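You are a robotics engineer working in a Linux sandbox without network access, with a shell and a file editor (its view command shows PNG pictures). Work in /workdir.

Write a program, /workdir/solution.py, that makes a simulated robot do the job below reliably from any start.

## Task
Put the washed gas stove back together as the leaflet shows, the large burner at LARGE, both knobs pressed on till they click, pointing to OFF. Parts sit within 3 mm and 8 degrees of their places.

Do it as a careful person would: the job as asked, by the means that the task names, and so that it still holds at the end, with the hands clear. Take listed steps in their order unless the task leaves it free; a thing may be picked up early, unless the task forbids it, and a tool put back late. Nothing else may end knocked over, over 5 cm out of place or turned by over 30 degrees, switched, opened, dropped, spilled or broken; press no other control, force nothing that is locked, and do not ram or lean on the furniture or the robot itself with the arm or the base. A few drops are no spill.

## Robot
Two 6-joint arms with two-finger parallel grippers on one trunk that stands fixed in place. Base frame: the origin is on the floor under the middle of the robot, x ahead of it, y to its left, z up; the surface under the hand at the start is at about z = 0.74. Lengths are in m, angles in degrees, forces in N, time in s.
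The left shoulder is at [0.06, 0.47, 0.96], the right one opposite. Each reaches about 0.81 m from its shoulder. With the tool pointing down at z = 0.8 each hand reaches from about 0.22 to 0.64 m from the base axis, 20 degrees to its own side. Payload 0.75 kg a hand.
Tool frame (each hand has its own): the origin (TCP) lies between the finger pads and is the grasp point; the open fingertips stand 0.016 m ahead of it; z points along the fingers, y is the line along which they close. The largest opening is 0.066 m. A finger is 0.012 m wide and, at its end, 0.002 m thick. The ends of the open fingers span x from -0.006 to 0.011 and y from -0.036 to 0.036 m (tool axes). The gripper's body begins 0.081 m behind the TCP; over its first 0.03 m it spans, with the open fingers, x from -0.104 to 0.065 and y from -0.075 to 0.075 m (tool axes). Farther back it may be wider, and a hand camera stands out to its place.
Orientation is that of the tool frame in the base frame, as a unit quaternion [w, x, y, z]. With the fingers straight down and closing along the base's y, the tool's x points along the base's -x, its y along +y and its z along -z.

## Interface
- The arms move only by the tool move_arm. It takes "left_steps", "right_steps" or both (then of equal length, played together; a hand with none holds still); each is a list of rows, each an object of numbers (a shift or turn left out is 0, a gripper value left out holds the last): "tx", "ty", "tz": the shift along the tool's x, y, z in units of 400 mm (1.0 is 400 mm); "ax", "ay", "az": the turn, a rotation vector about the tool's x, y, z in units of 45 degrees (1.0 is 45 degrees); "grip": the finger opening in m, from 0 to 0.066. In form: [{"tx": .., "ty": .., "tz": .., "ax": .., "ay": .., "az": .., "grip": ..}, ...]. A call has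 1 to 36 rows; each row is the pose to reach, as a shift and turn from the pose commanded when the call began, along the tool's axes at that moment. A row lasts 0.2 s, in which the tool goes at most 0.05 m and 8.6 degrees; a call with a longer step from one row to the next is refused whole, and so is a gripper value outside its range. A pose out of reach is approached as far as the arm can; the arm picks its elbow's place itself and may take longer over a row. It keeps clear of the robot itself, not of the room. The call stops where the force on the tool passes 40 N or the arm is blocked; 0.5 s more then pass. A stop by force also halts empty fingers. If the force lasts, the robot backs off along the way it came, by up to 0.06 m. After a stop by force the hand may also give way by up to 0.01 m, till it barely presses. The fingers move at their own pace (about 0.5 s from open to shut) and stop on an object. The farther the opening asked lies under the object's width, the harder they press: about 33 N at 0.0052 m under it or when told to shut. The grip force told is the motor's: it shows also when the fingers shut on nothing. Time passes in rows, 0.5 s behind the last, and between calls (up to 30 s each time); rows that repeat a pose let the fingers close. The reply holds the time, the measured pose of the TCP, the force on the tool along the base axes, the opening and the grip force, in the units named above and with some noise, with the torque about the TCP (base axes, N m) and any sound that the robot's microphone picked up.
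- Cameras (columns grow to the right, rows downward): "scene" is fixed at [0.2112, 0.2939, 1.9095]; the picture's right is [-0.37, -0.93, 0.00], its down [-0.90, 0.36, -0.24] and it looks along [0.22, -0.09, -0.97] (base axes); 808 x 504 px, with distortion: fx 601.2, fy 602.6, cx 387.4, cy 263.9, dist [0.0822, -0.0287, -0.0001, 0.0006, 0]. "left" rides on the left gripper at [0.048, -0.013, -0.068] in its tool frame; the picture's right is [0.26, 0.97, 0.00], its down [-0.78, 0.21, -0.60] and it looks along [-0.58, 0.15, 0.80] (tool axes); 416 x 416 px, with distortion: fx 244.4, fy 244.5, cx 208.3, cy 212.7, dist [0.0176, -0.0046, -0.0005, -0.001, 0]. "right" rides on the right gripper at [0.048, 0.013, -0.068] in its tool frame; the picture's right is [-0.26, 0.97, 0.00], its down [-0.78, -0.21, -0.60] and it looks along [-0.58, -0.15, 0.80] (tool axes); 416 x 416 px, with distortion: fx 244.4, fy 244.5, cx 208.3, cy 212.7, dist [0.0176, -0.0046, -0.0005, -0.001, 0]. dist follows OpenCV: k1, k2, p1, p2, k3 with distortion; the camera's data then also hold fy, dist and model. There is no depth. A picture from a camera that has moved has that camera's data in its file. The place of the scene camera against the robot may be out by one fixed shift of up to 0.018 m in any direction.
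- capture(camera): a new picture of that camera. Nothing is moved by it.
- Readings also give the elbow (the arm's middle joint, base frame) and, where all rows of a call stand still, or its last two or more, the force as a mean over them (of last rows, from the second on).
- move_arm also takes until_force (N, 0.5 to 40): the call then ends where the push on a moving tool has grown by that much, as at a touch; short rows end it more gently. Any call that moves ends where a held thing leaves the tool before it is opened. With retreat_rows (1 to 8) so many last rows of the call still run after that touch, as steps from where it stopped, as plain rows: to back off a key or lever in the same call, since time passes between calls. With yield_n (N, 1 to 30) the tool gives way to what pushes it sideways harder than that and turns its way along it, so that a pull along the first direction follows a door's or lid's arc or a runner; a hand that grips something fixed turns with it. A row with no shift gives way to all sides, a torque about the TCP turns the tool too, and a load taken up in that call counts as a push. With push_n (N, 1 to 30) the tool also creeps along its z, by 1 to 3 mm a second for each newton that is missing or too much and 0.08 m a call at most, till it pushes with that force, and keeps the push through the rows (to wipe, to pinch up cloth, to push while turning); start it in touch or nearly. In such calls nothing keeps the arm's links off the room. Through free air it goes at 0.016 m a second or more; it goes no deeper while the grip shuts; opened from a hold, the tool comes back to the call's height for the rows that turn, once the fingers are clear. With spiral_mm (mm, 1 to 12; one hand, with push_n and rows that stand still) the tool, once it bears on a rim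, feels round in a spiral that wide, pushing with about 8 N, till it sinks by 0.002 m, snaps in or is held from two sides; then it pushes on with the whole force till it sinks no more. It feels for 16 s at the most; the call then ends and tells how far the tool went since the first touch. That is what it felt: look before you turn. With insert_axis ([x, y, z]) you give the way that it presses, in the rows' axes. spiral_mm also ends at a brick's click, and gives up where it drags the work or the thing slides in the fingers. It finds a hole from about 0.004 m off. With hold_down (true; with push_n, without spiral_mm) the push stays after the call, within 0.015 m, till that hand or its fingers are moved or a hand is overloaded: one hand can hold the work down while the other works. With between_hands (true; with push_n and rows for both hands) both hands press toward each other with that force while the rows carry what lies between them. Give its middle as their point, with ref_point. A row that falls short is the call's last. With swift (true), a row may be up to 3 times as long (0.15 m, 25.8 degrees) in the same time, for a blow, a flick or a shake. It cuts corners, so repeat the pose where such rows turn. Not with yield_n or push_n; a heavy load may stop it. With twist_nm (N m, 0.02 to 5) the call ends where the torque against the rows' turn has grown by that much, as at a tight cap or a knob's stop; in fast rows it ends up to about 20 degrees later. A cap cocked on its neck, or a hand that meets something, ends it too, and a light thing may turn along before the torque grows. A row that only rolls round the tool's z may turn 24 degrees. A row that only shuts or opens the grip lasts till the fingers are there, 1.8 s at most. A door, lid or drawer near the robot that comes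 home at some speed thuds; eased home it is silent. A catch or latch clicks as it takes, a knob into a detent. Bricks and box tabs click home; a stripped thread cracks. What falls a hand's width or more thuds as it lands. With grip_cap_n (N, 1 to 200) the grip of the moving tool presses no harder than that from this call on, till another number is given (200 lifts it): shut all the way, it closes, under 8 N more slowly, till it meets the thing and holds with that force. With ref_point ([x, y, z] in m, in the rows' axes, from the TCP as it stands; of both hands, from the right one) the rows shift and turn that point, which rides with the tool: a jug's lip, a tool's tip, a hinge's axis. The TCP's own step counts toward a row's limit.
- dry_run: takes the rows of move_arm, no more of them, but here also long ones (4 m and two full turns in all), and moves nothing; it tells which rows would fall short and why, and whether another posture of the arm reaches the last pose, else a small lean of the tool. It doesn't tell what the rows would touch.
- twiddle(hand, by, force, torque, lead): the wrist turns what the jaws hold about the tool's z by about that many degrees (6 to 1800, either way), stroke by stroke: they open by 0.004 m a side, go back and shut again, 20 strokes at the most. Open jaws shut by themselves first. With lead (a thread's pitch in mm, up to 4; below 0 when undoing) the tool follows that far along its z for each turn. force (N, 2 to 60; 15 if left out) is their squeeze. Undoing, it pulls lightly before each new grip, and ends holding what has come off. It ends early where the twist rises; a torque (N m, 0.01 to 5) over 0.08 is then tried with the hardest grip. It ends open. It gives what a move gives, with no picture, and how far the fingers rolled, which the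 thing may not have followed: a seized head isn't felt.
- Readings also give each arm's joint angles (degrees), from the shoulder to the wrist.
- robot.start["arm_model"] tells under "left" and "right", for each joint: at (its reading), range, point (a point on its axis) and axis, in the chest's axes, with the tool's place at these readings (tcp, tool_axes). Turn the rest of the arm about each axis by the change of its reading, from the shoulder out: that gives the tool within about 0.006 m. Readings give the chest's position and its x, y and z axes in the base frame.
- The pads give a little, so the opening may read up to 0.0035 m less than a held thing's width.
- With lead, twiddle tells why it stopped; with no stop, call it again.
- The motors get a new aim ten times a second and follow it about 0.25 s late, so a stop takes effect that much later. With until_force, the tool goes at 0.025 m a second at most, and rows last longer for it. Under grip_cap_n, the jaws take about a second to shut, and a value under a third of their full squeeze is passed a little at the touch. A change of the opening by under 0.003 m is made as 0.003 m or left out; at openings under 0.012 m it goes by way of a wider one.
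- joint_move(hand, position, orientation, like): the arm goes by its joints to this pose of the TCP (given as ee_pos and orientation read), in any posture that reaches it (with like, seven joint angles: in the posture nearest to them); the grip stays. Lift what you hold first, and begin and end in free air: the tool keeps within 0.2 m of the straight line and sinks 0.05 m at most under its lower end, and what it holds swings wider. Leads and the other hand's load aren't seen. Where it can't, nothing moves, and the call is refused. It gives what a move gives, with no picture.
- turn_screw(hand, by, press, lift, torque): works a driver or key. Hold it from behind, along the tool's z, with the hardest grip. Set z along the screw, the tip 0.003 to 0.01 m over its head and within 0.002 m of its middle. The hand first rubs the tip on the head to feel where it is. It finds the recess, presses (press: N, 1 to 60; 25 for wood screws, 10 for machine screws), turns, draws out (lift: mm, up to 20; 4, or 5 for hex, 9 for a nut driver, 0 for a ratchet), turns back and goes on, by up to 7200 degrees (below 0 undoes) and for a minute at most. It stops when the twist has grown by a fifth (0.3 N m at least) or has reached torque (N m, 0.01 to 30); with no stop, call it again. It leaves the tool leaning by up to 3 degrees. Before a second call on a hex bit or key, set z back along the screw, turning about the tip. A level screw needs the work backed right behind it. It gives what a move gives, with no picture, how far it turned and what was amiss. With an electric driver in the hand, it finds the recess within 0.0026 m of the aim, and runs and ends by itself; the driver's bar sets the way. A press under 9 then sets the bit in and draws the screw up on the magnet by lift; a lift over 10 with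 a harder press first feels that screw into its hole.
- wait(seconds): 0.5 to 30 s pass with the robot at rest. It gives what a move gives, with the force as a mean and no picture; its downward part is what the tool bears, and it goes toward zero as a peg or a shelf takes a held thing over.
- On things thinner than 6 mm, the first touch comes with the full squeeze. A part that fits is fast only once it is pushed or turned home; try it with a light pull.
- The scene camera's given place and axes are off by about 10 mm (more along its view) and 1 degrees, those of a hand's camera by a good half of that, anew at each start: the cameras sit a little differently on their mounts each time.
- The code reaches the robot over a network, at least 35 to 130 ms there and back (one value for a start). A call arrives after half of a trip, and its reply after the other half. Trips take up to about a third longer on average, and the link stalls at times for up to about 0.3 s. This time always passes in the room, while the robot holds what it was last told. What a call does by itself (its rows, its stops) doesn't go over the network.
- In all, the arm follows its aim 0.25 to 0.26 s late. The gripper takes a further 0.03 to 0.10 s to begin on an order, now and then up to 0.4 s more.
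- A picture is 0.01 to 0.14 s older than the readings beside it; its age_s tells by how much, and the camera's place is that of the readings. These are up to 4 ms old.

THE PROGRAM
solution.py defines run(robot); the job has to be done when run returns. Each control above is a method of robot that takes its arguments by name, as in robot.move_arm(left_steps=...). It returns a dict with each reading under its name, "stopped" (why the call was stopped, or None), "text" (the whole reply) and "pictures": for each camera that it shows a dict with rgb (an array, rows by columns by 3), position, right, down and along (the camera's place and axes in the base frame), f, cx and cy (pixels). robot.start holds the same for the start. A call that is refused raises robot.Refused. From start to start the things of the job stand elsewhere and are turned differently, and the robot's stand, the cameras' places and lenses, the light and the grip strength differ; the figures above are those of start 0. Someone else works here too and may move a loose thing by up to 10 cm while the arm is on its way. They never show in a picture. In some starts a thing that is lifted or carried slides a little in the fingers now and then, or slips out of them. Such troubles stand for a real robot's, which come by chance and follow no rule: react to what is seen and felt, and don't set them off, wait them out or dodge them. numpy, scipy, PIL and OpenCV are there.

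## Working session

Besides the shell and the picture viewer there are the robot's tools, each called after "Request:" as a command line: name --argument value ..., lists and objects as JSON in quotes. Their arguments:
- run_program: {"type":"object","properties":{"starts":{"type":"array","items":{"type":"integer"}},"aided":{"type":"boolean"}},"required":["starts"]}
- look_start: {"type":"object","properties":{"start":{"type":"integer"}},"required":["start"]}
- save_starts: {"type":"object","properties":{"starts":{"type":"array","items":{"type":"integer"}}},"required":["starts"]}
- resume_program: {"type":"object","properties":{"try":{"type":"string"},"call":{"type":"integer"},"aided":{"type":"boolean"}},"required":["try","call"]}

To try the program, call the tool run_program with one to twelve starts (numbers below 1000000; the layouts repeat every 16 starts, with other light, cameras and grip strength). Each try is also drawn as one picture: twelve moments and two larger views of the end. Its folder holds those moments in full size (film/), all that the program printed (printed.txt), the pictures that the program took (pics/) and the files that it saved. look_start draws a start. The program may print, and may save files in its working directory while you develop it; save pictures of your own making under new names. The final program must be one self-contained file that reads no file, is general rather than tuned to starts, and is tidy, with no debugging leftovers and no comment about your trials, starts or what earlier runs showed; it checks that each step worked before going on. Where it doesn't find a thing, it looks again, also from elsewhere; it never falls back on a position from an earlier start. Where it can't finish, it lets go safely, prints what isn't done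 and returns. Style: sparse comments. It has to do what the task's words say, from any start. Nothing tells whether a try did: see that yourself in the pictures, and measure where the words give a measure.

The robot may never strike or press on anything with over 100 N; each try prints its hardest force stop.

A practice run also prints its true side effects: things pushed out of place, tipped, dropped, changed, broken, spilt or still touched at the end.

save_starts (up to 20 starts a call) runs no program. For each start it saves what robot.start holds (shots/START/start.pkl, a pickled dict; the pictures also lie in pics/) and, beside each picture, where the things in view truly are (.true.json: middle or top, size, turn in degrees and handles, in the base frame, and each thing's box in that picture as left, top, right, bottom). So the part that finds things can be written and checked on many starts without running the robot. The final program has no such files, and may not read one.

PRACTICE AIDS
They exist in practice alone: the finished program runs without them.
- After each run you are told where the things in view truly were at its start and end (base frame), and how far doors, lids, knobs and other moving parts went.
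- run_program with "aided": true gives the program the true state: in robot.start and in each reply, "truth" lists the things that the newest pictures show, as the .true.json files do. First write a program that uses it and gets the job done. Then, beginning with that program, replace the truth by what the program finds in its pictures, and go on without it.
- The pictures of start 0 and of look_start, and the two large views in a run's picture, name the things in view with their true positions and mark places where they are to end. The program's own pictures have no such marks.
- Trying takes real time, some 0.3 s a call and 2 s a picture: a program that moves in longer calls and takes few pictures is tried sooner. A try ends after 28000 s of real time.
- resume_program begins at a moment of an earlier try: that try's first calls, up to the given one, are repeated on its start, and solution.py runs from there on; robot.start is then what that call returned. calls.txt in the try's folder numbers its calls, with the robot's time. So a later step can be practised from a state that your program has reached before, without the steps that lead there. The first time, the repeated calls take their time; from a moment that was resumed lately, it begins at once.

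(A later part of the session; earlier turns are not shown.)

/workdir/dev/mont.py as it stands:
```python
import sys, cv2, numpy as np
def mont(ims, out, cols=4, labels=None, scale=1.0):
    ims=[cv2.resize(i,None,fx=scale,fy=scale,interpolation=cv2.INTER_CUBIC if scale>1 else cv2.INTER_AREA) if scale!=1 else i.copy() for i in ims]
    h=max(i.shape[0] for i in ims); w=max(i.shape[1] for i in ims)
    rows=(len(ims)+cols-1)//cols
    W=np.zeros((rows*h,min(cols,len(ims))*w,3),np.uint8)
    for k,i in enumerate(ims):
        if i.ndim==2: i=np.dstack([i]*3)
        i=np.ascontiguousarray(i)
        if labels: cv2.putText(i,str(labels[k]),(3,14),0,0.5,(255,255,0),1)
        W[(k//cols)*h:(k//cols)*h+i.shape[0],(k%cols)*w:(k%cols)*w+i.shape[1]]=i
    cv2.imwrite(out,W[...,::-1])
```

```bash
cd /workdir && cat src/e_job.py; cat dev/tail.py; cat dev/build.sh
```

```text
# ---------------------------------------------------------------- the job

# Views of the stove for calibration: turn from the straight way, tilt, distance.
VIEWS = ((0, 8, 0.31), (-28, 0, 0.26), (28, 4, 0.27), (0, 26, 0.31), (10, -8, 0.21), (-14, 16, 0.23))
# Places on the board, in the stove's frame, that each hand looks at when a part is not found.
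LOOKOUTS = ((-0.2, 0.09), (-0.2, 0.33), (0.03, 0.33), (-0.22, 0.2))


class Track:
    """How the bench lies off its place as one arm sees it near a seat: x moves it about that seat."""

    def __init__(self, centre):
        self.centre, self.x, self.fresh = centre, np.zeros(6), True
        self.mean, self.cov = np.zeros(6), np.diag(spread(3, 3, 2, 0.3, 0.3, 0.4) ** 2)

    def at(self, x):
        return self.centre @ nudge(x) @ inv(self.centre)

    @property
    def error(self):
        return self.at(self.x)

    def update(self, x, cov):
        self.x, self.mean[:3], self.fresh = x, x[:3], False
        self.cov[:3, :3] = cov[:3, :3] + np.diag(np.array([0.5, 0.5, 0.4]) * MM) ** 2


class Hold:
    """How a part sits in the fingers: x moves it about the pads, as far as they let it."""

    def __init__(self, part, grip, tool):
        self.part, self.origin, self.x, self.match = part, tool, np.zeros(6), 0.8
        seen = inv(tool) @ part.T
        self.nominal = shift(*(seen - inv(grip))[:3, 3] * [part.kind is not PAN, 0, 1]) @ inv(grip)
        self.pads = pose(pointing(0, 180 - lean_of(grip)).T, PAD)
        self.sigma = spread(*{PAN: (1, 0.4, 1.5, 3, 3, 2), SUPPORT: (2, 0.4, 2, 1.5, 4, 1)}.get(
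            part.kind, (2, 0.4, 2, 1.5, 4, 1 if part.kind.period else 0)))

    def at(self, x):
        return self.pads @ nudge(x) @ inv(self.pads) @ self.nominal

    @property
    def T(self):
        return self.at(self.x)


class Job:
    def __init__(self, robot):
        self.robot, self.arms = robot, [Arm(robot, "left"), Arm(robot, "right")]
        self.bench = self.eye = self.first_guess = self.out = None
        self.views = []

    # ------------------------------------------------------------ getting ready

    @staticmethod
    def rest_pose(arm):
        return pose(pointing(90 * arm.side, 0), arm.shoulder + [0, 0.28 * arm.side, 0.03])

    def park(self):
        if self.out:
            self.out.travel(self.rest_pose(self.out), self.bench.ceiling() + 0.02)
            self.out = None

    def use(self, arm):
        if self.out is not arm:
            self.park()
        self.out = arm

    def scene_picture(self):
        return Picture(self.robot.capture(camera="scene")["pictures"]["scene"])

    def find_fingers(self, arm):
        """Corrects the hand camera's place on the hand by the fingers that it sees."""
        pic = arm.look()[0]
        body, T = arm.fingers()
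        steps = np.arange(-14, 14.1, 1.4) * MM
        T = T @ scan(pic, [(body, T)], 0, grid(steps, steps, steps), blur=2.5)
        T, fit = fit_body(pic, body, T, [], spread(10, 10, 10, 0.3, 0.3, 0.3), (10, 6, 4, 3))
        if fit.match[0] > 0.5:
            arm.mount = inv(T)

    def start_up(self):
        for arm in self.arms:
            arm.jump(shift(z=0.02) @ arm.pose)
            arm.travel(self.rest_pose(arm), 0.93, 0.066)
        pic = self.scene_picture()
        match, stove, large = find_stove(pic, pic.T, [])
        if match < 0.3:
            raise Miss("the stove was not found")
        self.bench = Bench(level(stove), large)
        self.bench.stove[2, 3] = BOARD_Z + DECK
        self.first_guess = self.bench.stove.copy()
        for arm in self.arms:
            self.calibrate(arm)
        self.park()
        self.eye = self.bench.stove @ inv(stove) @ pic.T

    def look_at(self, arm, target, turn, tilt, distance, under=0):
        """Points the hand camera so that `target` lies `under` degrees below the middle of its picture."""
        way = (target - arm.shoulder)[:2]
        T = pose(pointing(np.arctan2(way[1], way[0]) / DEG + turn, tilt))
        T[:3, 3] = target - apply(T @ arm.mount, rx(-under)[:, 2] * distance)
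        T[2, 3] = max(T[2, 3], 0.91, self.bench.ceiling() + 0.03)
        for _ in range(30):
            if arm.slack(T) >= 8:
                self.use(arm)
                arm.travel(T, max(0.89, self.bench.ceiling()), 0.066)
                return True
            T[:2, 3] += (0.01 if arm.inverse(T)[2] > 90 else -0.01) * way / np.linalg.norm(way)
        return False

    def calibrate(self, arm):
        """Looks at the stove from several postures and finds the offsets of the arm's joints."""
        for view in VIEWS:
            if not self.look_at(arm, apply(self.bench.stove, [-0.03, 0.06 * arm.side, 0]), *view):
                continue
            if not any(a is arm for a, *_ in self.views):
                self.find_fingers(arm)
            pic, camera = arm.look()
            scene = self.bench.scenery(inv(camera)) + [arm.fingers()]
            body, T = scene[0]
            steps = np.arange(-54, 55, 3) * MM
            T = T @ scan(pic, scene, 0, grid(steps, steps, [0]), turns_about(UP, np.arange(-6, 7, 2)), 3.0)
            fit = Fit(pic, lambda x: [(body, T @ nudge(x)), (TABLE, T @ nudge(x)), arm.fingers()],
                      spread(20, 20, 20, 4, 4, 4), 1, (14, 10, 6, 4, 3, 2))
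            if fit.match[0] > 0.5 and fit.seen[0] > 100:
                self.views.append((arm, arm.inverse(arm.read), fit.scene[0][1], fit.cov))
                self.solve_offsets()
        if sum(a is arm for a, *_ in self.views) < 2:
            raise Miss("the %s hand could not make out the stove" % arm.name)

    def solve_offsets(self):
        play = np.diag(spread(1, 1, 1, 0.3, 0.3, 0.3) ** 2)
        weights = [np.linalg.cholesky(np.linalg.inv(cov + play)).T for *_, cov in self.views]
        prior = np.r_[np.full(12, 2.5), 0.02, 0.02, 1.0]

        def stove_at(x):
            return self.first_guess @ pose(rz(x[14]), (x[12], x[13], 0))

        def misfit(u):
            x = u * prior
            out = [u]
            for (arm, q, T, _), W in zip(self.views, weights):
                camera = arm.forward(q + x[:12].reshape(2, 6)[self.arms.index(arm)]) @ arm.mount
                out.append(W @ twist(inv(camera @ T) @ stove_at(x)))
            return np.concatenate(out)

        x = least_squares(misfit, np.zeros(15), loss="soft_l1", f_scale=2).x * prior
        self.arms[0].offsets, self.arms[1].offsets = x[:6], x[6:12]
        self.bench.stove = stove_at(x)

    # ------------------------------------------------------------ finding the parts

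    def lookouts(self):
        """Pictures of the board, each with its camera's pose and the fingers in it."""
        self.park()
        yield self.scene_picture(), self.eye, []
        for arm in self.arms:
            for x, y in LOOKOUTS:
                if self.look_at(arm, apply(self.bench.stove, [x, y * arm.side, -DECK]), 0, 0, 0.29, 20):
                    yield *arm.look(), [arm.fingers()]

    def survey(self):
        """Finds the loose parts on the board afresh, and goes on looking while one is in doubt."""
        bench, found = self.bench, []
        bench.loose = [p for p in bench.loose if p.on_stove]
        wanted = {kind: bench.lacking(kind) for kind in KINDS if bench.lacking(kind)}
        for pic, camera, fingers in self.lookouts():
            stove, table, *rest = bench.scenery(inv(camera))
            found = distinct(found + find_parts(pic, camera, [stove] + rest + fingers, table, wanted))
            best = [f for kind, count in wanted.items() for f in [f for f in found if f[1] is kind][:count]]
            if sum(score > 1.25 for score, _, _ in best) == sum(wanted.values()):
                break
        bench.loose += [Part(kind, T) for _, kind, T in best]

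    # ------------------------------------------------------------ taking a part

    def sight(self, arm, part, across):
        """Measures a lying part with the hand camera."""
        pic, camera = arm.look()
        others = self.bench.scenery(inv(camera), [part]) + [arm.fingers()]
        turns = turns_about(UP, np.arange(-20, 21, 10) if part.kind.period and across > 8 else (0,))
        T, fit = home_in(pic, part.kind, inv(camera) @ part.T, others, across, spread(4, 4, 3, 1, 1, 6),
                         (-4, 0, 4) if across > 8 else (-2.5, 0, 2.5), turns)
        if fit.match[0] < 0.25:
            raise Miss("the %s is not where it was" % part.kind.name)
        return level(camera @ T)

    def pick(self, arm, part, grip):
        bench, kind = self.bench, part.kind
        self.use(arm)
        grip = pose(rz(bench.stance(arm, part, part.T, grip)[1])) @ grip
        arm.travel(arm.raised(shift(z=0.05) @ part.T @ grip, BOARD_Z + 0.075), bench.ceiling(), kind.opening)
        part.T = self.sight(arm, part, 18)
        arm.steer(shift(z=0.022) @ part.T @ grip, PAD, 1.5 * MM, 2)
        for look in range(5):
            part.T = self.sight(arm, part, 5)
            off = apply(arm.pose, PAD) - apply(part.T @ grip, PAD)
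            if np.hypot(*off[:2]) < (1.8 + 0.4 * look) * MM and abs(off[2]) < (1 + 0.6 * look) * MM:
                break
            arm.steer(part.T @ grip, PAD, 1 * MM, 3, part.kind is PAN)
        else:
            raise Miss("the fingers did not get round the " + kind.name)
        arm.grip(0.0)
        arm.hold = Hold(part, grip, arm.pose)
        if not arm.holding:
            raise Miss("the fingers did not close on the " + kind.name)
        arm.steer(shift(z=0.03) @ arm.pose, PAD, tries=1)
        self.check_hold(arm)

    def check_hold(self, arm, pic=None, camera=None):
        """Measures how the part sits in the fingers, and searches more widely if it seems to have slid."""
        if pic is None:
            pic, camera = arm.look()
        hold, kind = arm.hold, arm.hold.part.kind
        others = self.bench.scenery(inv(camera), [hold.part]) + [arm.fingers()]

        def fit_from(start, reaches):
            return Fit(pic, lambda x: [(kind.body, inv(arm.mount) @ hold.at(x))] + others, hold.sigma, 1, reaches, start)

        best = fit_from(hold.x, (6, 4, 3, 2))
        if best.match[0] < hold.match - 0.1:
            for drop, swing in grid((0, -3, -6), (-14, -7, 0, 7, 14)):
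                start = hold.x + spread(0, 0, drop, *((swing, 0) if kind is PAN else (0, swing)), 0)
                fit = fit_from(start, (9, 6, 4, 3, 2))
                best = max(best, fit, key=lambda f: f.match[0] - 0.04 * (f is fit))
        if best.match[0] < 0.2:
            raise Miss("the %s is not in the fingers" % kind.name)
        hold.x, hold.match = best.x, best.match[0]

    # ------------------------------------------------------------ fitting a part

    def watch(self, arm, part, side, track, loose=False):
        """Fits stove, fitted parts and `part` to a new picture; gives the part's pose on the bench."""
        bench, hold, (pic, camera) = self.bench, arm.hold, arm.look()
        stack = [p for p in bench.fitted[side] if (p.kind is KNOB) == (part.kind is KNOB)]
        if loose:
            self.check_hold(arm, pic, camera)

        def build(x):
            V = inv(camera) @ track.at(track.mean + x[:6])
            below = [(p.kind.body, V @ shift(*x[12 + 2 * k:14 + 2 * k]) @ p.T) for k, p in enumerate(stack)]
            rest = bench.scenery(V, stack + [part])
            own = inv(arm.mount) @ hold.at(x[6:12]) if hold else V @ part.T @ nudge(x[6:12])
            return [(part.kind.body, own), rest[0]] + below + rest[1:] + [arm.fingers()]

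        sigma = hold.sigma if hold else spread(2, 2, 2, 2, 2, 3 if part.kind.period else 0)
        root = np.diag(np.r_[np.zeros(6), sigma, np.full(2 * len(stack), 0.5 * MM)])
        root[:6, :6] = np.linalg.cholesky(track.cov)
        start = np.r_[track.x - track.mean, hold.x if hold else np.zeros(6), np.zeros(2 * len(stack))]
        starts = [start]
        if track.fresh:
            starts += [start + np.r_[step, np.zeros(len(start) - 3)] * MM for step in np.vstack([np.eye(3), -np.eye(3)]) * 3.5]
        fit = max((Fit(pic, build, root, 2 + len(stack), (7, 5, 3, 2), x) for x in starts),
                  key=lambda f: f.match[1:] @ np.sqrt(f.seen[1:]))
        if fit.match[0] < 0.1:
            raise Miss("the %s is not where it should be" % part.kind.name)
        for k, p in enumerate(stack):
            p.T = shift(*fit.x[12 + 2 * k:14 + 2 * k]) @ p.T
        if hold:
            hold.x = fit.x[6:12]
        track.update(track.mean + fit.x[:6], fit.cov)
        return inv(track.error) @ camera @ fit.scene[0][1]

    def fit_part(self, arm, part, side):
        """Steers the held part onto its seat and lets go. Tells whether it then sits there."""
        bench, kind, hold, track = self.bench, part.kind, arm.hold, Track(self.bench.seat(part.kind, side))
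        seat = bench.seat(kind, side)
        turn = pose(rz(bench.stance(arm, part, seat, inv(hold.T))[1]))

        def aim(height, centred=False):
            over = seat if centred else bench.guide(kind, side)
            return track.error @ over @ turn @ shift(z=height) @ inv(hold.T), hold.T[:3, 3]

        def felt_height():
            return (inv(track.error @ seat) @ arm.pose @ hold.T)[2, 3]

        def watch(free=False):
            part.T = self.watch(arm, part, side, track, free)
            return (inv(bench.guide(kind, side)) @ part.T)[:3, 3]

        arm.travel(aim(kind.entry + 0.035)[0], bench.ceiling([part]))
        watch(True)
        arm.steer(*aim(kind.entry + 0.016), tries=1)
        watch(True)
        for attempt in range(5):
            for _ in range(3):
                arm.steer(*aim(kind.entry + 3.5 * MM))
                if np.hypot(*watch(True)[:2]) < 1.5 * MM:
                    break
            inside = aim(max(kind.entry - 7 * MM, -3 * MM))
            if attempt or kind is KNOB:
                arm.feel(*inside, 2.5 * MM)
            else:
                arm.steer(*inside, tries=1, touching=True)
            for depth in (3 * MM, 6 * MM):
                if 0.5 * MM < felt_height() < kind.entry - 2 * MM:
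                    arm.steer(*aim(-depth, kind is not KNOB), tries=1, touching=True)
            off = watch()
            if off[2] < (4 if kind is KNOB else 2.4) * MM and np.hypot(*off[:2]) < 4 * MM:
                break
            arm.rise(max(kind.entry - off[2], 0) + 5 * MM)
        else:
            raise Miss("the %s does not go onto its seat" % kind.name)
        if kind is KNOB:
            self.press(arm)
        for _ in range(2):
            if kind is KNOB or bench.sits(part, side, 1.5 * MM):
                break
            arm.steer(*aim(3 * MM, True), within=0.8 * MM, touching=True)
            arm.steer(*aim(-3 * MM, True), tries=1, touching=True)
            watch()
        self.let_go(arm)
        watch()
        return bench.sits(part, side, 2.3 * MM)

    @staticmethod
    def press(arm):
        """Presses the knob ever harder, with no push sideways, till it clicks."""
        arm.clicked, force = False, np.zeros(3)
        for push in range(8, 34, 3):
            force[2] = -push
            arm.push(force)
            if arm.clicked or np.linalg.norm(arm.force) > 32:
                break
            force[:2] += 0.4 * arm.force[:2]
        arm.relax()
        if not arm.clicked:
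            height = arm.pose[2, 3]
            arm.rise(6 * MM)
            if arm.pose[2, 3] > height + 3.5 * MM:
                raise Miss("the knob did not click")

    @staticmethod
    def let_go(arm):
        arm.relax()
        opening, arm.hold = arm.hold.part.kind.opening, None
        arm.grip(opening)
        arm.rise(0.025)

    def put_down(self, arm, part, spot):
        spot = spot @ pose(rz(self.bench.stance(arm, part, spot, inv(arm.hold.T))[1]))
        arm.travel(shift(z=0.014) @ spot @ inv(arm.hold.T), self.bench.ceiling([part]))
        self.check_hold(arm)
        arm.steer(shift(z=-0.004) @ spot @ inv(arm.hold.T), arm.hold.T[:3, 3], tries=1, touching=True)
        part.T = spot
        self.let_go(arm)

    # ------------------------------------------------------------ the steps

    def clear_hand(self):
        """Lifts the working hand clear and takes what it still holds back to where it lay."""
        arm = self.out
        if not arm:
            return
        if not arm.holding:
            arm.hold = None
            arm.grip(min(0.066, arm.opening + 0.018))
        arm.rise(0.04)
        arm.jump(arm.raised(shift(z=0.01) @ arm.pose, self.bench.ceiling()))
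        if arm.hold:
            part, origin = arm.hold.part, arm.hold.origin
            arm.travel(shift(z=0.02) @ origin, self.bench.ceiling([part]))
            arm.steer(origin, PAD, tries=1, touching=True)
            part.T = level(origin @ arm.hold.nominal)
            self.let_go(arm)

    def next_leg(self, kind, side):
        bench, goal = self.bench, self.bench.seat(kind, side)
        parts = [p for p in bench.loose if p.kind is kind]
        if not parts:
            raise Miss("the %s was not found" % kind.name)
        part = max(parts, key=lambda p: (p.on_stove, p.T[1, 3] * side))
        part.T = level(part.T)
        leg = bench.plan(self.arms, part, goal)
        leg = leg if leg.arm else bench.make_room(self.arms, part, goal)
        if not leg.arm:
            raise Miss("the hands cannot get at the " + kind.name)
        return leg, leg.end is goal

    def do_step(self, kind, side):
        bench = self.bench
        for _ in range(8):
            try:
                (_, part, arm, grip, end), last = self.next_leg(kind, side)
                self.pick(arm, part, grip)
                if not last:
                    self.put_down(arm, part, end)
                elif self.fit_part(arm, part, side):
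                    part.T = level(part.T)
                    part.T[2, 3] = end[2, 3]
                    bench.loose.remove(part)
                    bench.fitted[side].append(part)
                    return
            except Miss as miss:
                print("Trying again:", miss)
                if 'not found' in str(miss): raise
                self.clear_hand()
                self.survey()
        raise Miss("the %s could not be fitted" % kind.name)


def run(robot):
    job = Job(robot)
    job.start_up()
    job.survey()
    for kinds in STEPS:
        for kind, side in zip(kinds, (job.bench.large, -job.bench.large)):
            try:
                job.do_step(kind, side)
            except Miss as miss:
                print(miss)
                job.clear_hand()
                job.park(); job.scene_picture()
                return
    job.park()


# ================= development wrapper =================
import pickle as _pk, traceback as _tb, time as _time
_LOG, _FITS, _J, _SNAP = [], [], [], []
np.set_printoptions(suppress=True, linewidth=200, precision=1)


class _Rec:
    def __init__(s, robot):
        s._r, s.start, s.Refused = robot, robot.start, robot.Refused
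        _LOG.append(('start', {}, robot.start))

    def __getattr__(s, name):
        def call(**kw):
            r = getattr(s._r, name)(**kw)
            _LOG.append((name, kw, r))
            if name != 'capture':
                extra = [l for l in r['text'].split('\n') if l and not l.startswith(('left_', 'right_', 'chest', 'clock', 'left joints', 'right joints', 'stops so', 'truth'))]
                if extra or r['stopped']: _p('   !!', r['stopped'], extra)
            return r
        return call


def _p(*a):
    print('%3d' % (len(_LOG) - 1), *a)


def _wrap(cls, name, after=None, before=None):
    f = getattr(cls, name)
    def g(*a, **k):
        if before: before(*a, **k)
        try:
            r = f(*a, **k)
        except Miss as e:
            if name in ('sight', 'watch', 'check_hold'): _p('  MISS', name, e, _m())
            raise
        if after: after(r, *a, **k)
        return r
    setattr(cls, name, g)


def _best(call):
    F = [f for f in _FITS[-60:] if f.call == call]; F = [f for f in F if f.stage == F[-1].stage and len(f.match) == len(F[-1].match)]
    if F[-1].stage == ['watch']: return max(F, key=lambda f: f.match[1:] @ np.sqrt(f.seen[1:]))
    return max(F, key=lambda f: f.match[0]) if F[-1].stage in (['sight'], ['check_hold']) else F[-1]


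def _m():
    f = _best(_FITS[-1].call)
    return 'm ' + ' '.join('%.2f/%d' % ms for ms in zip(f.match, f.seen))


def _six(T):
    return '%s %s' % (T[:3, 3] * 1e3, rotvec(T[:3, :3]) / DEG)


def _fit_after(r, f, pic, *a, **k):
    f.pic, f.call = pic, len(_LOG) - 1
    _FITS.append(f)
    import sys
    f.stage = [fr.name for fr in _tb.extract_stack() if fr.name in ('sight', 'watch', 'check_hold', 'calibrate', 'find_fingers', 'survey', 'start_up')][-1:]
    f.cam = None
    if _J and _J[0].out is not None:
        f.cam = _J[0].out.pose @ _J[0].out.mount
        f.arm = (_J[0].out.name, _J[0].out.opening, _J[0].out.hold is not None)


def _name(body):
    for k in KINDS:
        if body is k.body: return k.name
    return 'table' if body is TABLE else 'stove' if len(body) > 8 else 'fingers'


def _watch(r, j, arm, part, side, *a, **k):
    _SNAP[-1]['watches'].append(dict(call=len(_LOG) - 1, held=arm.hold is not None, opening=arm.opening, loose=a[1] if len(a) > 1 else False, off=(inv(j.bench.guide(part.kind, side)) @ r)[:3, 3], stack=[p.T.copy() for p in j.bench.fitted[side]])) if _SNAP else 0
    o = inv(j.bench.seat(part.kind, side)) @ r; c = j.bench.seat(part.kind, side)
    _p('  watch' if arm.hold else '  CHECK', o[:3, 3] * 1e3, 'lean %.1f' % lean_of(o), 'yaw %.1f' % wrap(yaw_of(o), part.kind.period) if part.kind.period else '', 'err', _six(inv(c) @ a[0].error @ c), _m(), 'F', arm.reply[arm.name + '_contact_force'], arm.hold.x / spread(1, 1, 1, 1, 1, 1) if arm.hold else '')


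_wrap(Fit, '__init__', _fit_after)
_wrap(Job, 'find_fingers', lambda r, j, arm: _p('fingers', _six(inv(arm.mount) @ arm.given_mount), _m()))
_wrap(Job, 'solve_offsets', lambda r, j: _p(' view', j.views[-1][0].offsets, _m(), _six(inv(j.views[-1][0].forward(j.views[-1][1] + j.views[-1][0].offsets) @ j.views[-1][0].mount @ j.views[-1][2]) @ j.bench.stove)))
_wrap(Job, '__init__', lambda r, j, *a: _J.append(j))
_wrap(Job, 'start_up', lambda r, j: (0, _p('stove', _six(j.bench.stove), [a.give[:, 2].round(2).tolist() for a in j.arms])))
_wrap(Job, 'survey', lambda r, j, *a: _p('survey', [(p.kind.name, *(p.T[:2, 3] * 1e3).round().astype(int).tolist()) for p in j.bench.loose]))
_wrap(Job, 'pick', None, lambda j, arm, part, grip: _p('PICK', part.kind.name, arm.name, 'tilt %.0f' % (180 - lean_of(grip)), 't=%.0f' % max(a.reply['clock'] for a in j.arms)))
_wrap(Job, 'sight', lambda r, j, arm, part, *a, **k: _p('  sight', (inv(part.T) @ r)[:3, 3] * 1e3, 'z %.1f' % ((r[2, 3] - BOARD_Z) * 1e3), 'pad', apply(inv(r) @ arm.pose, PAD) * 1e3, _m()))
_wrap(Job, 'check_hold', lambda r, j, arm, *a: a or _p('  hold', arm.hold.x / spread(1, 1, 1, 1, 1, 1), 'lean %.1f' % lean_of(arm.pose @ arm.hold.T), 'w %.1f' % (arm.opening * 1e3), 'm %.2f' % arm.hold.match))
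_wrap(Job, 'watch', _watch)
_wrap(Job, 'fit_part', None, lambda j, arm, part, side: _SNAP.append(dict(watches=[], stove=j.bench.stove.copy(), large=j.bench.large, side=side, kind=part.kind.name, arm=arm.name,
      loose=[(p.kind.name, p.T.copy()) for p in j.bench.loose if p is not part], fitted={s: [(p.kind.name, p.T.copy()) for p in P] for s, P in j.bench.fitted.items()},
      offsets=arm.offsets.copy(), mount=arm.mount, given=arm.given_mount, hold={k: v for k, v in vars(arm.hold).items() if k != 'part'})))
_wrap(Job, 'put_down', lambda r, j, arm, part, spot: _p('PUT', spot[:3, 3] * 1e3))
_wrap(Arm, 'push', lambda r, a, f: _p('  push', f, a.force, a.clicked))
_wrap(Arm, 'feel', lambda r, a, *x: _p('  feel', a.force))
_run = run
_print = print
_OUT = []


def print(*a):
    _OUT.append(' '.join(map(str, a)))


def run(robot):
    t0 = _time.process_time()
    try:
        _run(_Rec(robot))
    except Exception:
        print(_tb.format_exc())
    finally:
        print('cpu %.0f s, pictures %d' % (_time.process_time() - t0, sum(l[0] == 'capture' for l in _LOG)))
        _print('\n'.join([l[:200] for l in _OUT if not l[:3].strip().isdigit() or 'MISS' in l][-12:]))
        if 'OFFLINE' not in globals():
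            open('trace.txt', 'w').write('\n'.join(_OUT) + '\n')
            last = {}
            for f in _FITS: last.setdefault(f.call, []).append(f)
            for c, F in last.items():
                _FITS[:] = F; last[c] = _best(c)
            fits = [dict(call=f.call, stage=f.stage, cam=f.cam, arm=getattr(f, 'arm', None), match=f.match, seen=f.seen, scene=[(_name(b), T) for b, T in f.scene]) for f in last.values()]
            _pk.dump((_LOG, fits), open('log.pkl', 'wb'))
            _pk.dump(_SNAP, open('snap.pkl', 'wb'))
            for call, f in last.items():
                cv2.imwrite('fit%03d.jpg' % call, _draw(f)[..., ::-1], [1, 88])


def _draw(f, k=2):
    im = cv2.resize((255 * (f.pic.rgb / 255.) ** 0.7).astype(np.uint8), None, fx=k, fy=k, interpolation=cv2.INTER_CUBIC)
    for i in range(len(f.match)):
        o = Outline(f.pic, f.scene, i)
        for u, v in (o.uv + 0.5) * k - 0.5:
            cv2.circle(im, (int(round(u * 8)), int(round(v * 8))), 6, [(0, 255, 0), (255, 0, 255), (0, 255, 255), (255, 255, 0)][i % 4], -1, cv2.LINE_AA, 3)
    return im[::-1, ::-1] if im.shape[0] == im.shape[1] else im
#!/bin/bash
# build.sh [dev|final] [extra.py]
cd /workdir
out=solution.py; : > $out
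for f in src/*.py $2; do [ -s $out ] && printf '\n\n' >> $out; cat $f >> $out; done
[ "$1" = dev ] && cat dev/tail.py >> $out
python3 -m py_compile $out && wc -l $out
```

```bash
cd /workdir && ls runs/ | tail -20; ls runs/019_start109 | head -20; grep -v " view\|survey\|sight" runs/019_start116/trace.txt | sed -e 's/ err .*\] m / m /' | cut -c1-160 | head -130
```

```text
016_start5
016_start8
017_start100
017_start101
017_start102
017_start103
017_start104
017_start105
017_start106
017_start107
017_start96
017_start97
017_start98
017_start99
018_start101
018_start107
019_start109
019_start115
019_start116
019_start118
calls.txt
film
film.png
fit005.jpg
fit007.jpg
fit008.jpg
fit010.jpg
fit012.jpg
fit014.jpg
fit016.jpg
fit018.jpg
fit022.jpg
fit023.jpg
fit025.jpg
fit027.jpg
fit029.jpg
fit031.jpg
fit033.jpg
fit036.jpg
fit038.jpg
  9 fingers [-1.9  1.1 -2.5] [ 0.  -0.  -0.1] m 0.88/155
 25 fingers [ 1.9 -4.8 -2.4] [0.2 0.  0.4] m 0.94/155
 38 stove [594.3  19.  801.3] [0.  0.  0.8] [[0.28, 0.5, 0.31, 0.06, 0.07, 0.25], [0.34, 0.5, 0.42, 0.08, 0.1, 0.25]]
 39 PICK drip pan left tilt 19 t=115
 49   hold [0.9 0.3 0.2 1.6 1.3 4.2] lean 3.0 w 1.8 m 0.46
 50    !! stopped in row 4 (left hand): the held thing left the tool; the commanded pose is now the measured one ['stopped in row 4 (left hand): the held thing 
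Trying again: the left arm was stopped: stopped in row 4 (left hand): the held thing left the tool; the commanded pose is now the measured one
 56 PICK drip pan left tilt 19 t=162
Trying again: the drip pan is not where it was
 67 PICK drip pan left tilt 19 t=197
 78   hold [ 0.7  0.6 -0.5  0.2 -1.1  3.5] lean 1.0 w 1.8 m 0.54
 80   watch [-2.5 -0.6 50.5] lean 0.7  m 0.50/385 0.87/20 F [0.0, 0.5, -1.1] [ 0.6  0.7 -0.3  0.5 -0.9  3.5]
 82   watch [ 0.6 -0.7 33.5] lean 0.7  m 0.53/384 0.93/38 F [1.6, -1.5, -1.2] [ 0.6  0.8 -0.3  0.4 -0.9  3.5]
 85   watch [ 0.6 -0.1 18.2] lean 2.2  m 0.40/384 0.84/54 F [-0.9, 0.2, -1.7] [ 0.7  0.5 -0.4  1.2 -2.5  3.5]
 89   watch [ 1.2 -0.6  0.4] lean 0.8  m 0.19/259 0.52/67 F [1.8, 0.4, 6.6] [ 0.6  0.7 -0.3  1.  -2.1  3.5]
 93   CHECK [ 1.  -0.3 -0.6] lean 0.6  m 0.34/378 0.63/107 F [2.3, -1.5, 0.6] 
 93 PICK drip pan right tilt 25 t=264
107   hold [ 0.  -0.5  0.3  0.5  0.2 -0.1] lean 0.4 w 3.0 m 0.58
110   watch [-3.   2.8 43.2] lean 3.6  m 0.53/380 0.80/20 F [4.2, 2.4, -1.6] [ 0.2 -0.1  0.7 -1.2  2.9 -1. ]
112   watch [-2.6 -0.2 25.8] lean 0.9  m 0.51/382 0.86/46 F [0.6, 1.1, -1.5] [ 0.2 -0.1  0.8 -1.2  3.  -1.1]
115   watch [ 0.6 -0.  20.7] lean 1.8  m 0.52/382 0.80/48 F [2.7, 1.0, -1.2] [ 0.1 -0.2  0.3 -0.8  2.3 -0.8]
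119   watch [0.2 1.1 2.6] lean 2.7  m 0.31/223 0.42/55 F [-0.5, -0.3, 2.9] [-0.  -0.4  0.3  1.9  1.3 -0. ]
123   watch [ 0.7 -0.2 19. ] lean 1.8  m 0.59/351 0.81/53 F [0.4, 1.1, -1.3] [ 0.  -0.5 -0.4  1.3  0.5 -0.2]
124   feel [ 2.4  2.7 -0.4]
126   watch [-0.5  0.7  1.2] lean 0.7  m 0.28/219 0.48/58 F [-1.1, -0.1, 3.6] [-0.1 -0.5  0.5  2.   1.3  0.6]
130   CHECK [-0.2  0.2  1.1] lean 1.2  m 0.33/356 0.51/104 F [2.7, 2.3, -0.4] 
130 PICK large burner base left tilt 24 t=350
145   hold [ 1.9  0.1  0.1  0.6 -0.1  0. ] lean 0.7 w 54.0 m 0.80
147   watch [-2.7  1.4 46.4] lean 0.5  m 0.91/187 0.43/59 0.42/476 F [-2.3, 1.8, -1.1] [ 1.6 -0.   0.2  0.6 -0.2  0. ]
149   watch [ 0.7  0.1 27. ] lean 0.2  m 0.87/188 0.40/42 0.41/486 F [0.9, -0.3, -1.4] [ 1.5 -0.   0.2  0.6 -0.1  0. ]
151   watch [ 0.5 -0.1 16.3] lean 0.4  m 0.84/183 0.47/27 0.42/451 F [0.9, -1.1, -1.5] [ 1.5 -0.   0.2  0.5 -0.1  0. ]
153   watch [ 1.8 -0.9 12.1] lean 0.6  m 0.86/179 0.49/24 0.43/439 F [-0.4, 0.5, 0.1] [ 1.5 -0.   0.2  0.6 -0.1  0. ]
157   watch [-0.4  0.4 15. ] lean 0.5  m 0.87/181 0.56/23 0.45/436 F [3.0, -2.5, -0.9] [ 1.5 -0.   0.2  0.5 -0.1  0. ]
158   feel [-3.4  1.3 -1.5]
160   watch [ 1.7 -0.1 -0.1] lean 0.5  m 0.86/186 0.64/28 0.55/395 F [-3.0, 2.1, 4.5] [ 1.5 -0.   0.2  0.5 -0.2  0. ]
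164   watch [ 1.3 -0.2  1.4] lean 0.3  m 0.88/172 0.61/30 0.53/376 F [3.1, -1.6, -0.4] [ 1.6  0.   0.2  0.5 -0.3  0. ]
168   CHECK [ 0.7  0.5 -0.1] lean 0.5  m 0.96/186 0.78/40 0.55/589 F [-1.5, 0.8, -0.6] 
168 PICK small burner base right tilt 30 t=431
182   hold [-0.3 -0.1  1.   1.1 -1.1  0. ] lean 1.5 w 40.2 m 0.56
184   watch [-3.5  1.7 49.8] lean 1.2  m 0.87/163 0.29/82 0.39/472 F [2.9, 2.6, -0.5] [-1.1 -0.   1.   1.   0.1  0. ]
186   watch [-0.6  1.6 27.6] lean 0.1  m 0.73/164 0.16/70 0.39/500 F [3.4, 2.5, -0.1] [-0.9 -0.   0.9  1.   0.1  0. ]
188   watch [-0.3 -0.6 16. ] lean 0.7  m 0.64/158 0.11/52 0.40/460 F [2.1, 1.0, -0.3] [-1.1 -0.1  1.   0.9  0.4  0. ]
191   watch [ 0.1  0.9 -0.1] lean 0.5  m 0.67/180 0.15/29 0.49/421 F [-1.0, -0.7, 1.6] [-1.  -0.   1.1  1.1  0.3  0. ]
195   CHECK [0.1 0.8 0.3] lean 0.5  m 0.77/189 0.56/47 0.43/579 F [2.2, 0.9, 0.3] 
195 PICK large flame ring left tilt 24 t=494
208   hold [ 1.   0.  -0.2  0.5 -1.   0. ] lean 1.7 w 51.6 m 0.71
210   watch [ 1.7  1.7 37.1] lean 0.6  m 0.70/164 0.76/21 0.52/349 0.91/99 F [4.2, -2.8, -0.6] [ 0.6  0.  -0.1  0.6 -0.8  0. ]
212   watch [-1.7  0.1 17. ] lean 1.5  m 0.76/163 0.71/19 0.52/392 0.88/73 F [-0.9, 1.5, -1.1] [ 0.8  0.  -0.3 -0.3 -0.5  0. ]
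214   watch [ 2.1  1.  10.1] lean 1.1  m 0.75/164 0.78/17 0.51/385 0.85/75 F [2.7, -2.3, -1.8] [ 0.6  0.   0.1  0.8 -0.9  0. ]
216   watch [0.  0.4 8. ] lean 0.9  m 0.66/163 0.71/18 0.51/382 0.79/74 F [2.5, -2.5, -0.7] [0.3 0.  0.4 0.6 0.2 0. ]
218   watch [ 0.5  0.7 -0.2] lean 0.3  m 0.78/122 0.67/18 0.51/368 0.75/128 F [2.9, -1.7, -0.3] [0.3 0.1 0.4 0.6 0.2 0. ]
222   CHECK [ 0.8  0.7 -0.9] lean 0.4  m 0.70/165 0.78/44 0.56/434 0.90/136 F [3.5, -2.2, 0.0] 
222 PICK small flame ring right tilt 30 t=558
235   hold [ 0.4  0.   0.3 -0.  -2.3  0. ] lean 2.5 w 38.7 m 0.67
237   watch [-3.1  2.3 42.6] lean 0.9  m 0.55/149 0.30/23 0.50/368 0.83/148 F [-0.9, -0.5, -1.4] [ 0.4 -0.  -0.  -0.6 -2.8  0. ]
239   watch [-2.6  0.2 14.5] lean 3.3  m 0.59/142 0.66/20 0.49/393 0.55/86 F [0.7, -0.3, -2.1] [ 0.5 -0.  -0.1  0.1  0.   0. ]
242   watch [1.7 0.8 7.1] lean 0.8  m 0.63/141 0.58/18 0.48/388 0.59/97 F [0.3, -0.7, -0.9] [ 0.9 -0.1 -0.6  0.3 -0.9  0. ]
245   watch [-0.7  0.5  9.3] lean 0.2  m 0.61/141 0.68/18 0.48/394 0.60/91 F [0.7, 0.2, -0.6] [ 1.  -0.1 -0.7  0.4 -0.8  0. ]
247   watch [-1.2  0.2  0.1] lean 0.7  m 0.68/132 0.68/25 0.50/375 0.57/134 F [1.7, 1.6, -1.0] [ 0.1  0.1  0.3  0.1 -0.   0. ]
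251   CHECK [-1.5 -0.4  1.6] lean 0.7  m 0.65/133 0.61/40 0.54/493 0.71/141 F [2.5, 2.6, -0.3] 
251 PICK large burner cap left tilt 24 t=623
265   hold [ 0.5 -0.1  0.7  0.4  0.3  0. ] lean 1.0 w 56.4 m 0.66
268   watch [ 2.6  2.9 40. ] lean 0.5  m 0.73/113 0.77/18 0.51/348 0.87/142 0.55/120 F [2.2, -0.8, -0.2] [0.7 0.1 0.4 0.8 0.4 0. ]
270   watch [-1.4  0.5 19. ] lean 0.6  m 0.65/110 0.70/19 0.52/361 0.90/70 0.74/74 F [-1.3, 1.4, -2.1] [0.6 0.  0.3 0.8 0.2 0. ]
272   watch [0.1 1.3 8.1] lean 0.3  m 0.59/111 0.71/21 0.52/368 0.88/72 0.88/61 F [0.5, 0.4, -1.5] [0.5 0.  0.3 0.6 0.2 0. ]
276   watch [ 1.4 -0.1  0.5] lean 0.7  m 0.60/110 0.72/19 0.52/372 0.81/74 0.92/56 F [1.6, -0.3, 2.1] [0.7 0.1 0.4 0.8 1.4 0. ]
280   CHECK [1.2 0.4 0.3] lean 0.6  m 0.67/132 0.78/42 0.54/350 0.87/64 0.88/45 F [2.6, -2.0, 0.2] 
280 PICK small burner cap right tilt 30 t=690
293   hold [-0.7 -0.   0.5  0.4  0.6  0. ] lean 0.7 w 42.3 m 0.77
295   watch [-4.9  2.7 39.6] lean 0.7  m 0.64/80 0.32/19 0.49/395 0.80/134 0.55/116 F [0.9, 0.3, -0.7] [-0.6  0.1  0.7  0.3  1.1  0. ]
297   watch [-1.7 -0.4 15.7] lean 0.4  m 0.57/73 0.57/18 0.50/384 0.55/95 0.61/89 F [4.7, 4.5, -1.4] [-0.4 -0.   0.5  0.5  0.6  0. ]
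299   watch [-0.5  0.2 10.4] lean 0.5  m 0.52/79 0.65/19 0.51/383 0.53/79 0.67/63 F [0.2, 0.4, -0.5] [-0.2  0.   0.1  0.7 -0.   0. ]
302   watch [ 0.8  1.4 -0.1] lean 0.4  m 0.42/84 0.72/18 0.50/387 0.54/82 0.75/49 F [0.7, 0.6, 2.1] [-0.1  0.   0.2  0.7  0.6  0. ]
306   watch [0.9 1.1 0. ] lean 0.2  m 0.41/84 0.70/18 0.49/384 0.49/82 0.73/48 F [-0.8, 0.0, 2.1] [-0.3  0.1  0.3  0.5  0.8  0. ]
310   CHECK [1.  1.2 0.3] lean 0.4  m 0.59/102 0.58/40 0.54/358 0.60/56 0.82/43 F [0.5, 1.0, 0.7] 
310 PICK pan support left tilt 18 t=754
324   hold [-0.4 -0.1 -0.   0.4 -0.4  0.2] lean 0.6 w 7.5 m 0.97
326   watch [ 1.4  2.2 46.3] lean 0.4 yaw -0.4 m 0.74/367 0.67/35 0.52/300 0.77/39 0.85/26 0.43/50 F [-3.2, 2.1, -3.2] [-0.5  0.  -0.1  0.3 -0.4  0.1]
328   watch [ 1.3 -0.2 27. ] lean 0.3 yaw -0.3 m 0.76/385 0.79/32 0.45/286 0.63/45 0.89/34 0.62/54 F [-2.3, 1.9, -2.6] [-0.6  0.  -0.2  0.1 -0.4  0.1]
330   watch [ 2.  -2.4 14.6] lean 0.3 yaw -0.1 m 0.72/382 0.90/31 0.29/280 0.66/52 0.87/37 0.56/34 F [1.4, 0.0, -2.5] [-0.7  0.  -0.3  0.1 -0.5  0.1]
332   watch [ 0.5 -2.2 14.4] lean 0.3 yaw -0.1 m 0.74/383 0.86/32 0.34/283 0.70/52 0.84/37 0.57/34 F [-1.6, 1.4, -3.5] [-0.7  0.  -0.3  0.1 -0.5  0. ]
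336   watch [ 0.6 -1.9  1.1] lean 0.1 yaw 0.0 m 0.73/276 0.88/30 0.29/298 0.65/49 0.78/28 0.81/12 F [-0.9, 1.3, -1.9] [-0.7  0.  -0.4  0.2  0.2 -0. ]
340   watch [ 1.1 -1.4  0.4] lean 0.2 yaw -0.0 m 0.70/292 0.89/31 0.27/305 0.71/47 0.80/26 0.81/13 F [-2.4, 0.5, -1.5] [-0.6  0.  -0.3  0.2  0.3  0. ]
344   watch [ 1.  -0.8  1.8] lean 0.4 yaw -0.0 m 0.70/295 0.91/31 0.30/306 0.69/46 0.86/25 0.82/13 F [1.6, -1.3, -2.8] [-0.7  0.  -0.3  0.3  0.3 -0. ]
348   CHECK [0.8 0.  0.4] lean 0.3 yaw -0.3 m 0.65/371 0.82/45 0.29/363 0.83/54 0.90/40 0.70/77 F [2.7, -0.9, 0.5] 
348 PICK pan support right tilt 24 t=836
360   hold [ 0.2  0.1  0.1 -0.   0.3 -0.1] lean 1.1 w 7.5 m 0.84
362   watch [-1.7  2.8 43.4] lean 0.7 yaw 0.2 m 0.68/348 0.44/30 0.40/344 0.51/41 0.79/18 0.28/35 F [-4.1, -1.9, -3.3] [-0.1 -0.   0.   0.1  0.   0.1]
364   watch [-0.3 -0.4 22.6] lean 0.8 yaw 0.2 m 0.60/371 0.59/29 0.32/283 0.43/40 0.74/25 0.23/26 F [2.6, 1.3, -1.4] [ 0.   0.  -0.1  0.2  0.2  0.1]
367   watch [ 0.6  0.1 13.7] lean 0.2 yaw -0.2 m 0.57/358 0.67/31 0.31/270 0.31/39 0.80/20 0.00/0 F [-1.5, -0.7, -3.5] [ 0.   0.  -0.1  0.2  0.2  0.2]
371   watch [2.1 0.1 0.4] lean 0.1 yaw -0.1 m 0.72/240 0.71/29 0.34/286 0.17/31 0.00/0 0.79/12 F [1.1, 1.2, 2.3] [ 0.1  0.  -0.1  0.7  1.1  0.4]
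375   watch [ 1.7 -0.1  0.4] lean 0.0 yaw -0.2 m 0.75/246 0.70/29 0.36/287 0.22/33 0.00/0 0.79/12 F [0.7, -0.2, 0.4] [ 0.1  0.  -0.1  1.   1.6  0.4]
379   watch [ 1.1 -0.1  0.4] lean 0.1 yaw -0.2 m 0.74/252 0.71/29 0.32/287 0.22/32 0.00/0 0.79/12 F [-2.4, -0.2, -0.1] [ 0.   0.1 -0.1  1.1  2.2  0.4]
383   CHECK [0.5 0.1 0.7] lean 0.2 yaw -0.2 m 0.68/315 0.63/42 0.29/405 0.36/58 0.62/33 0.53/58 F [3.1, 1.6, 0.5] 
383 PICK knob left tilt 10 t=915
396   hold [0.5 0.1 0.2 0.  0.  0.1] lean 0.4 w 14.1 m 0.90
399   hold [0.5 0.1 0.2 0.  0.2 0.1] lean 0.4 w 14.1 m 0.83
403 PUT [321.8 100.7 746. ]
403 PICK knob left tilt 18 t=971
413   hold [ 0.8  0.1  0.2  0.6  0.  -0.1] lean 1.4 w 14.1 m 0.79
416   watch [-0.2  0.4 49.3] lean 0.6 yaw 0.3 m 0.71/119 0.89/146 F [-0.3, 0.6, 0.6] [ 0.4  0.   0.6  0.6 -0.6 -0.1]
418   watch [-0.5 -1.  29.6] lean 0.2 yaw -0.1 m 0.70/117 0.90/109 F [-1.3, 1.8, -0.6] [ 0.4  0.1  0.4  0.7 -0.8 -0. ]
420   watch [ 0.5 -0.5 16.9] lean 0.5 yaw -0.7 m 0.75/103 0.83/89 F [-0.5, 1.2, 0.4] [ 0.5  0.1  0.4  0.5 -0.8 -0.1]
421   feel [ 0.  -1.6 -2.2]
424   watch [ 1.1 -0.1  1.8] lean 0.6 yaw -0.2 m 0.76/109 0.84/66 F [-3.1, 2.0, 1.3] [ 0.5  0.1  0.4  0.5 -0.9 -0. ]
425   push [ 0.  0. -8.] [ 2.3 -3.1 13.2] False
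426   push [  0.9  -1.2 -11. ] [ 1.9 -2.6 16.1] False
427    !! None ['heard: snap']
427   push [  1.7  -2.3 -14. ] [ 4.5 -3.2 17.4] True
432   CHECK [0.7 0.2 0.5] lean 0.1 yaw -0.7 m 0.79/145 0.87/68 F [0.4, -1.2, 0.3] 
432 PICK knob right tilt 18 t=1037
446   hold [ 0.4 -0.   0.6  0.8 -0.7 -0.1] lean 1.2 w 14.4 m 0.76
448   watch [-3.   0.7 49.5] lean 0.4 yaw 0.0 m 0.66/125 0.81/120 F [1.4, 2.2, -0.2] [ 0.1 -0.   1.1  0.7 -1.  -0.3]
450   watch [-2.4  0.6 25.9] lean 0.1 yaw 0.3 m 0.68/109 0.77/80 F [0.2, -0.3, -1.6] [ 0.  -0.   1.   0.8 -1.4 -0.2]
453   watch [-0.1  1.7 17.1] lean 0.7 yaw 0.5 m 0.61/107 0.76/74 F [1.4, 0.8, -0.8] [-0.  -0.   1.1  0.7 -1.6 -0.1]
456   watch [ 0.7  0.7 19.9] lean 0.3 yaw -0.1 m 0.66/105 0.74/79 F [0.1, -0.2, -0.5] [-0.  -0.   1.1  0.7 -1.5 -0.1]
457   feel [ 1.   0.4 -0.8]
460   watch [0.9 0.1 2.3] lean 0.6 yaw 0.3 m 0.66/115 0.80/60 F [-2.5, -2.7, 8.5] [-0.  -0.   1.1  0.7 -1.5 -0.2]
461   push [ 0.  0. -8.] [ 2.3  4.2 14.9] False
462    !! None ['heard: snap']
462   push [  0.9   1.7 -11. ] [ 1.9  1.9 16.4] True
467   CHECK [ 0.5 -0.2  1.2] lean 0.4 yaw 0.4 m 0.71/153 0.77/64 F [-0.7, -1.8, 0.1] 
cpu 206 s, pictures 152
```

```bash
cd /workdir && cat dev/off.py dev/show.py dev/slips.py; cat tmp/pl.py; ls tmp | head -100
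```

```text
"""offline helpers: load(run) -> records with pictures and scenes rebuilt from the present sources"""
import sys,glob,pickle,time; sys.path.insert(0,'/workdir/dev')
from mont import mont
OFFLINE=True
exec(''.join(open(f).read()+'\n' for f in sorted(glob.glob('/workdir/src/*.py'))))
_t=open('/workdir/dev/tail.py').read(); exec(_t[_t.index('def _draw'):])
np.set_printoptions(suppress=True,linewidth=200,precision=2)
BY={k.name:k for k in KINDS}
draw=_draw
def rundir(s): return sorted(glob.glob('/workdir/runs/*_start%s'%s))[-1] if '_' not in str(s) else glob.glob('/workdir/runs/%03d_start%s'%(int(s.split('_')[0]),s.split('_')[1]))[0]
def load(n):
    L,F=pickle.load(open(rundir(n)+'/log.pkl','rb'))
    for f in F:
        f['run']=n; f['data']=list(L[f['call']][2]['pictures'].values())[0]; f['stage']=f['stage'][0]
        f['truth']=L[f['call']][2].get('truth',[])
    return L,F
def scene_of(f,bodies={}):
    return [(bodies[n] if n in bodies else BY[n].body if n in BY else TABLE if n=='table' else stove_model(1) if n=='stove' else finger_model(f['arm'][1]),T) for n,T in f['scene']]
def six(T): return np.r_[T[:3,3]*1e3,rotvec(T[:3,:3])/DEG]
"""show.py RUN call[,call...] [cols] [scale] [crop x0,y0,x1,y1] -> tmp/a.png"""
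import sys,glob,cv2; sys.path.insert(0,'/workdir/dev')
from mont import mont
run=sorted(glob.glob('/workdir/runs/*_start%s'%sys.argv[1]))[-1]; calls=[int(c) for c in sys.argv[2].split(',')]
ims=[cv2.imread(f'{run}/fit{c:03d}.jpg')[...,::-1] for c in calls]
if len(sys.argv)>5:
    x0,y0,x1,y1=map(int,sys.argv[5].split(',')); ims=[i[y0:y1,x0:x1] for i in ims]
mont(ims,'/workdir/tmp/a.png',int(sys.argv[3]) if len(sys.argv)>3 else 2,calls,float(sys.argv[4]) if len(sys.argv)>4 else 1.0)
import sys,pickle,glob; sys.path.insert(0,'/workdir/dev')
from off import *
for d in sys.argv[1:]:
    L,F=pickle.load(open(d+'/log.pkl','rb')); tr=open(d+'/trace.txt').read().split('\n')
    picks=[(int(l[:3]),l[4:]) for l in tr if 'PICK' in l]
    for i,(n,kw,r) in enumerate(L):
        if r.get('stopped') and 'left the tool' in r['stopped']:
            side='left' if 'left_steps' in kw else 'right'; pk=[p for p in picks if p[0]<i][-1]
            shut=max(j for j in range(i) if L[j][0]=='move_arm' and L[j][1].get(side+'_steps',[{}])[-1].get('grip')==0.0)
            name=' '.join(pk[1].split()[1:-4]); p0=np.array(L[shut][2][side+'_ee_pos']); p1=np.array(r[side+'_ee_pos'])
            nxt=[L[j][2] for j in range(i,len(L)) if L[j][0]=='capture' and L[j][1]['camera']=='scene']
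            T=[t for t in (nxt[0].get('truth',[]) if nxt else []) if name in t['name']]
            t=min(T,key=lambda t:np.linalg.norm(t['centre'][:2]-p1[:2])) if T else None
            print(d[5:],i,name,side,'t %.1f after grip'%(r['clock']-L[shut][2]['clock']),'moved',((p1-p0)*1e3).round(),'at',p1,'w',r[side+'_gripper_width'],r.get('heard'),'->',t and (t['centre'],t.get('size')))
import sys,time,glob; sys.path.insert(0,'dev')
import geo
exec(''.join(open(f).read()+'\n' for f in sorted(glob.glob('src/*.py'))))
def world(s):
    TR={}
    for ss in [x for x in list(range(16))+[16,19,23,35] if x%16==s]:
        for t in geo.truth(ss): TR[(t['name'],tuple(t['centre']))]=t
    TR=list(TR.values())
    st=[t for t in TR if 'gas stove' in t['name']][0]; R=rz(st['yaw']+90); TS=pose(R,np.array(st['centre'])*[1,1,0]+[0,0,.802]+R@[-0.007,0,0])
    b=Bench(TS,1)
    for t in TR:
        for k in KINDS:
            if k.name in t['name']: b.loose.append(Part(k,pose(rz(t['yaw']+{KNOB:90,SUPPORT:45}.get(k,0)),[*t['centre'][:2],BOARD_Z])))
    return b
if __name__=='__main__':
  class Rb: start=geo.start(0)
  arms=[Arm(Rb,'left'),Arm(Rb,'right')]
  for s in map(int,sys.argv[1:]) if sys.argv[1:] else range(16):
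    b=world(s); out=[]; t0=time.time()
    for kinds in STEPS:
        for side,k in ((1,kinds[0]),(-1,kinds[1])):
            C=[p for p in b.loose if p.kind is k]; G=b.seat(k,side)
            if not C: out.append('  ?   '); b.fitted[side].append(Part(k,G)); continue
            p=max(C,key=lambda p:p.T[1,3]*side)
            txt=''
            for n in range(4):
                leg=b.plan(arms,p,G)
                if leg.arm is None: leg=b.make_room(arms,p,G); txt+='ROOM[%s]'%(leg.part and leg.part.kind.name)
                if leg.arm is None: txt+='FAIL'; break
                T=leg.end; txt+=f"{leg.arm.name[0]}{180-lean_of(leg.grip):.0f}:{leg.cost:.1f}"
                if T is G: break
                q=leg.part; txt+=f"({q.T[0,3]:.2f},{q.T[1,3]:.2f}>{T[0,3]:.2f},{T[1,3]:.2f})"; q.T=T
            out.append(txt)
            b.loose.remove(p); p.T=G; b.fitted[side].append(p)
    print(f'{s:2d}',b.stove[:2,3].round(2),' '.join(out),f'{time.time()-t0:.0f}s')
a.png
an1.py
cal.py
cal2.py
cal3.py
cal4.pkl
cal4b.pkl
det.py
exp1.py
exp2.py
exp3.py
exp4.py
exp5.py
fing.py
fr.py
fs.py
g.npy
l3.py
l3b.py
m0.png
m1.png
m2.png
m3.png
o0
o1
parts.py
pl.py
rest.py
src_old
t.py
t1.py
t2.py
t3.py
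t4.py
t5.py
t6.py
truth.txt
```

```bash
cd /workdir && python3 dev/slips.py runs/019_* runs/018_* 2>&1 | cut -c1-260; grep -n "side effect\|dropped\|Side" -i runs/019_start116/*.txt | head; ls runs/019_start116 | grep -v fit
```

```text
019_start115 374 large burner cap left t 3.9 after grip moved [ 4. -0. 80.] at [0.42 0.39 0.85] w 0.0 None -> ([0.42, 0.386, 0.754], [0.058, 0.058, 0.016])
019_start116 50 drip pan left t 6.7 after grip moved [ 2.  1. 72.] at [0.45 0.37 0.84] w 0.0 None -> ([0.409, 0.368, 0.752], [0.119, 0.119, 0.012])
019_start118 50 drip pan left t 8.6 after grip moved [ 33. -68.  96.] at [0.53 0.43 0.87] w 0.0 thud -> ([0.471, 0.511, 0.752], [0.119, 0.119, 0.012])
019_start118 182 large flame ring left t 4.9 after grip moved [ 12.   3. 113.] at [0.43 0.2  0.88] w 0.0 None -> ([0.416, 0.205, 0.752], [0.054, 0.054, 0.013])
019_start118 335 pan support right t 6.3 after grip moved [ -4.  21. 136.] at [ 0.61 -0.17  0.95] w 0.0 None -> ([0.597, -0.186, 0.776], [0.138, 0.138, 0.061])
019_start118 427 knob left t 14.5 after grip moved [ 56. 464.  76.] at [0.49 0.48 0.85] w 0.0 thud -> ([0.491, 0.485, 0.758], [0.037, 0.037, 0.025])
calls.txt
film
film.png
log.pkl
pics
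printed.txt
snap.pkl
solution.py
trace.txt
```

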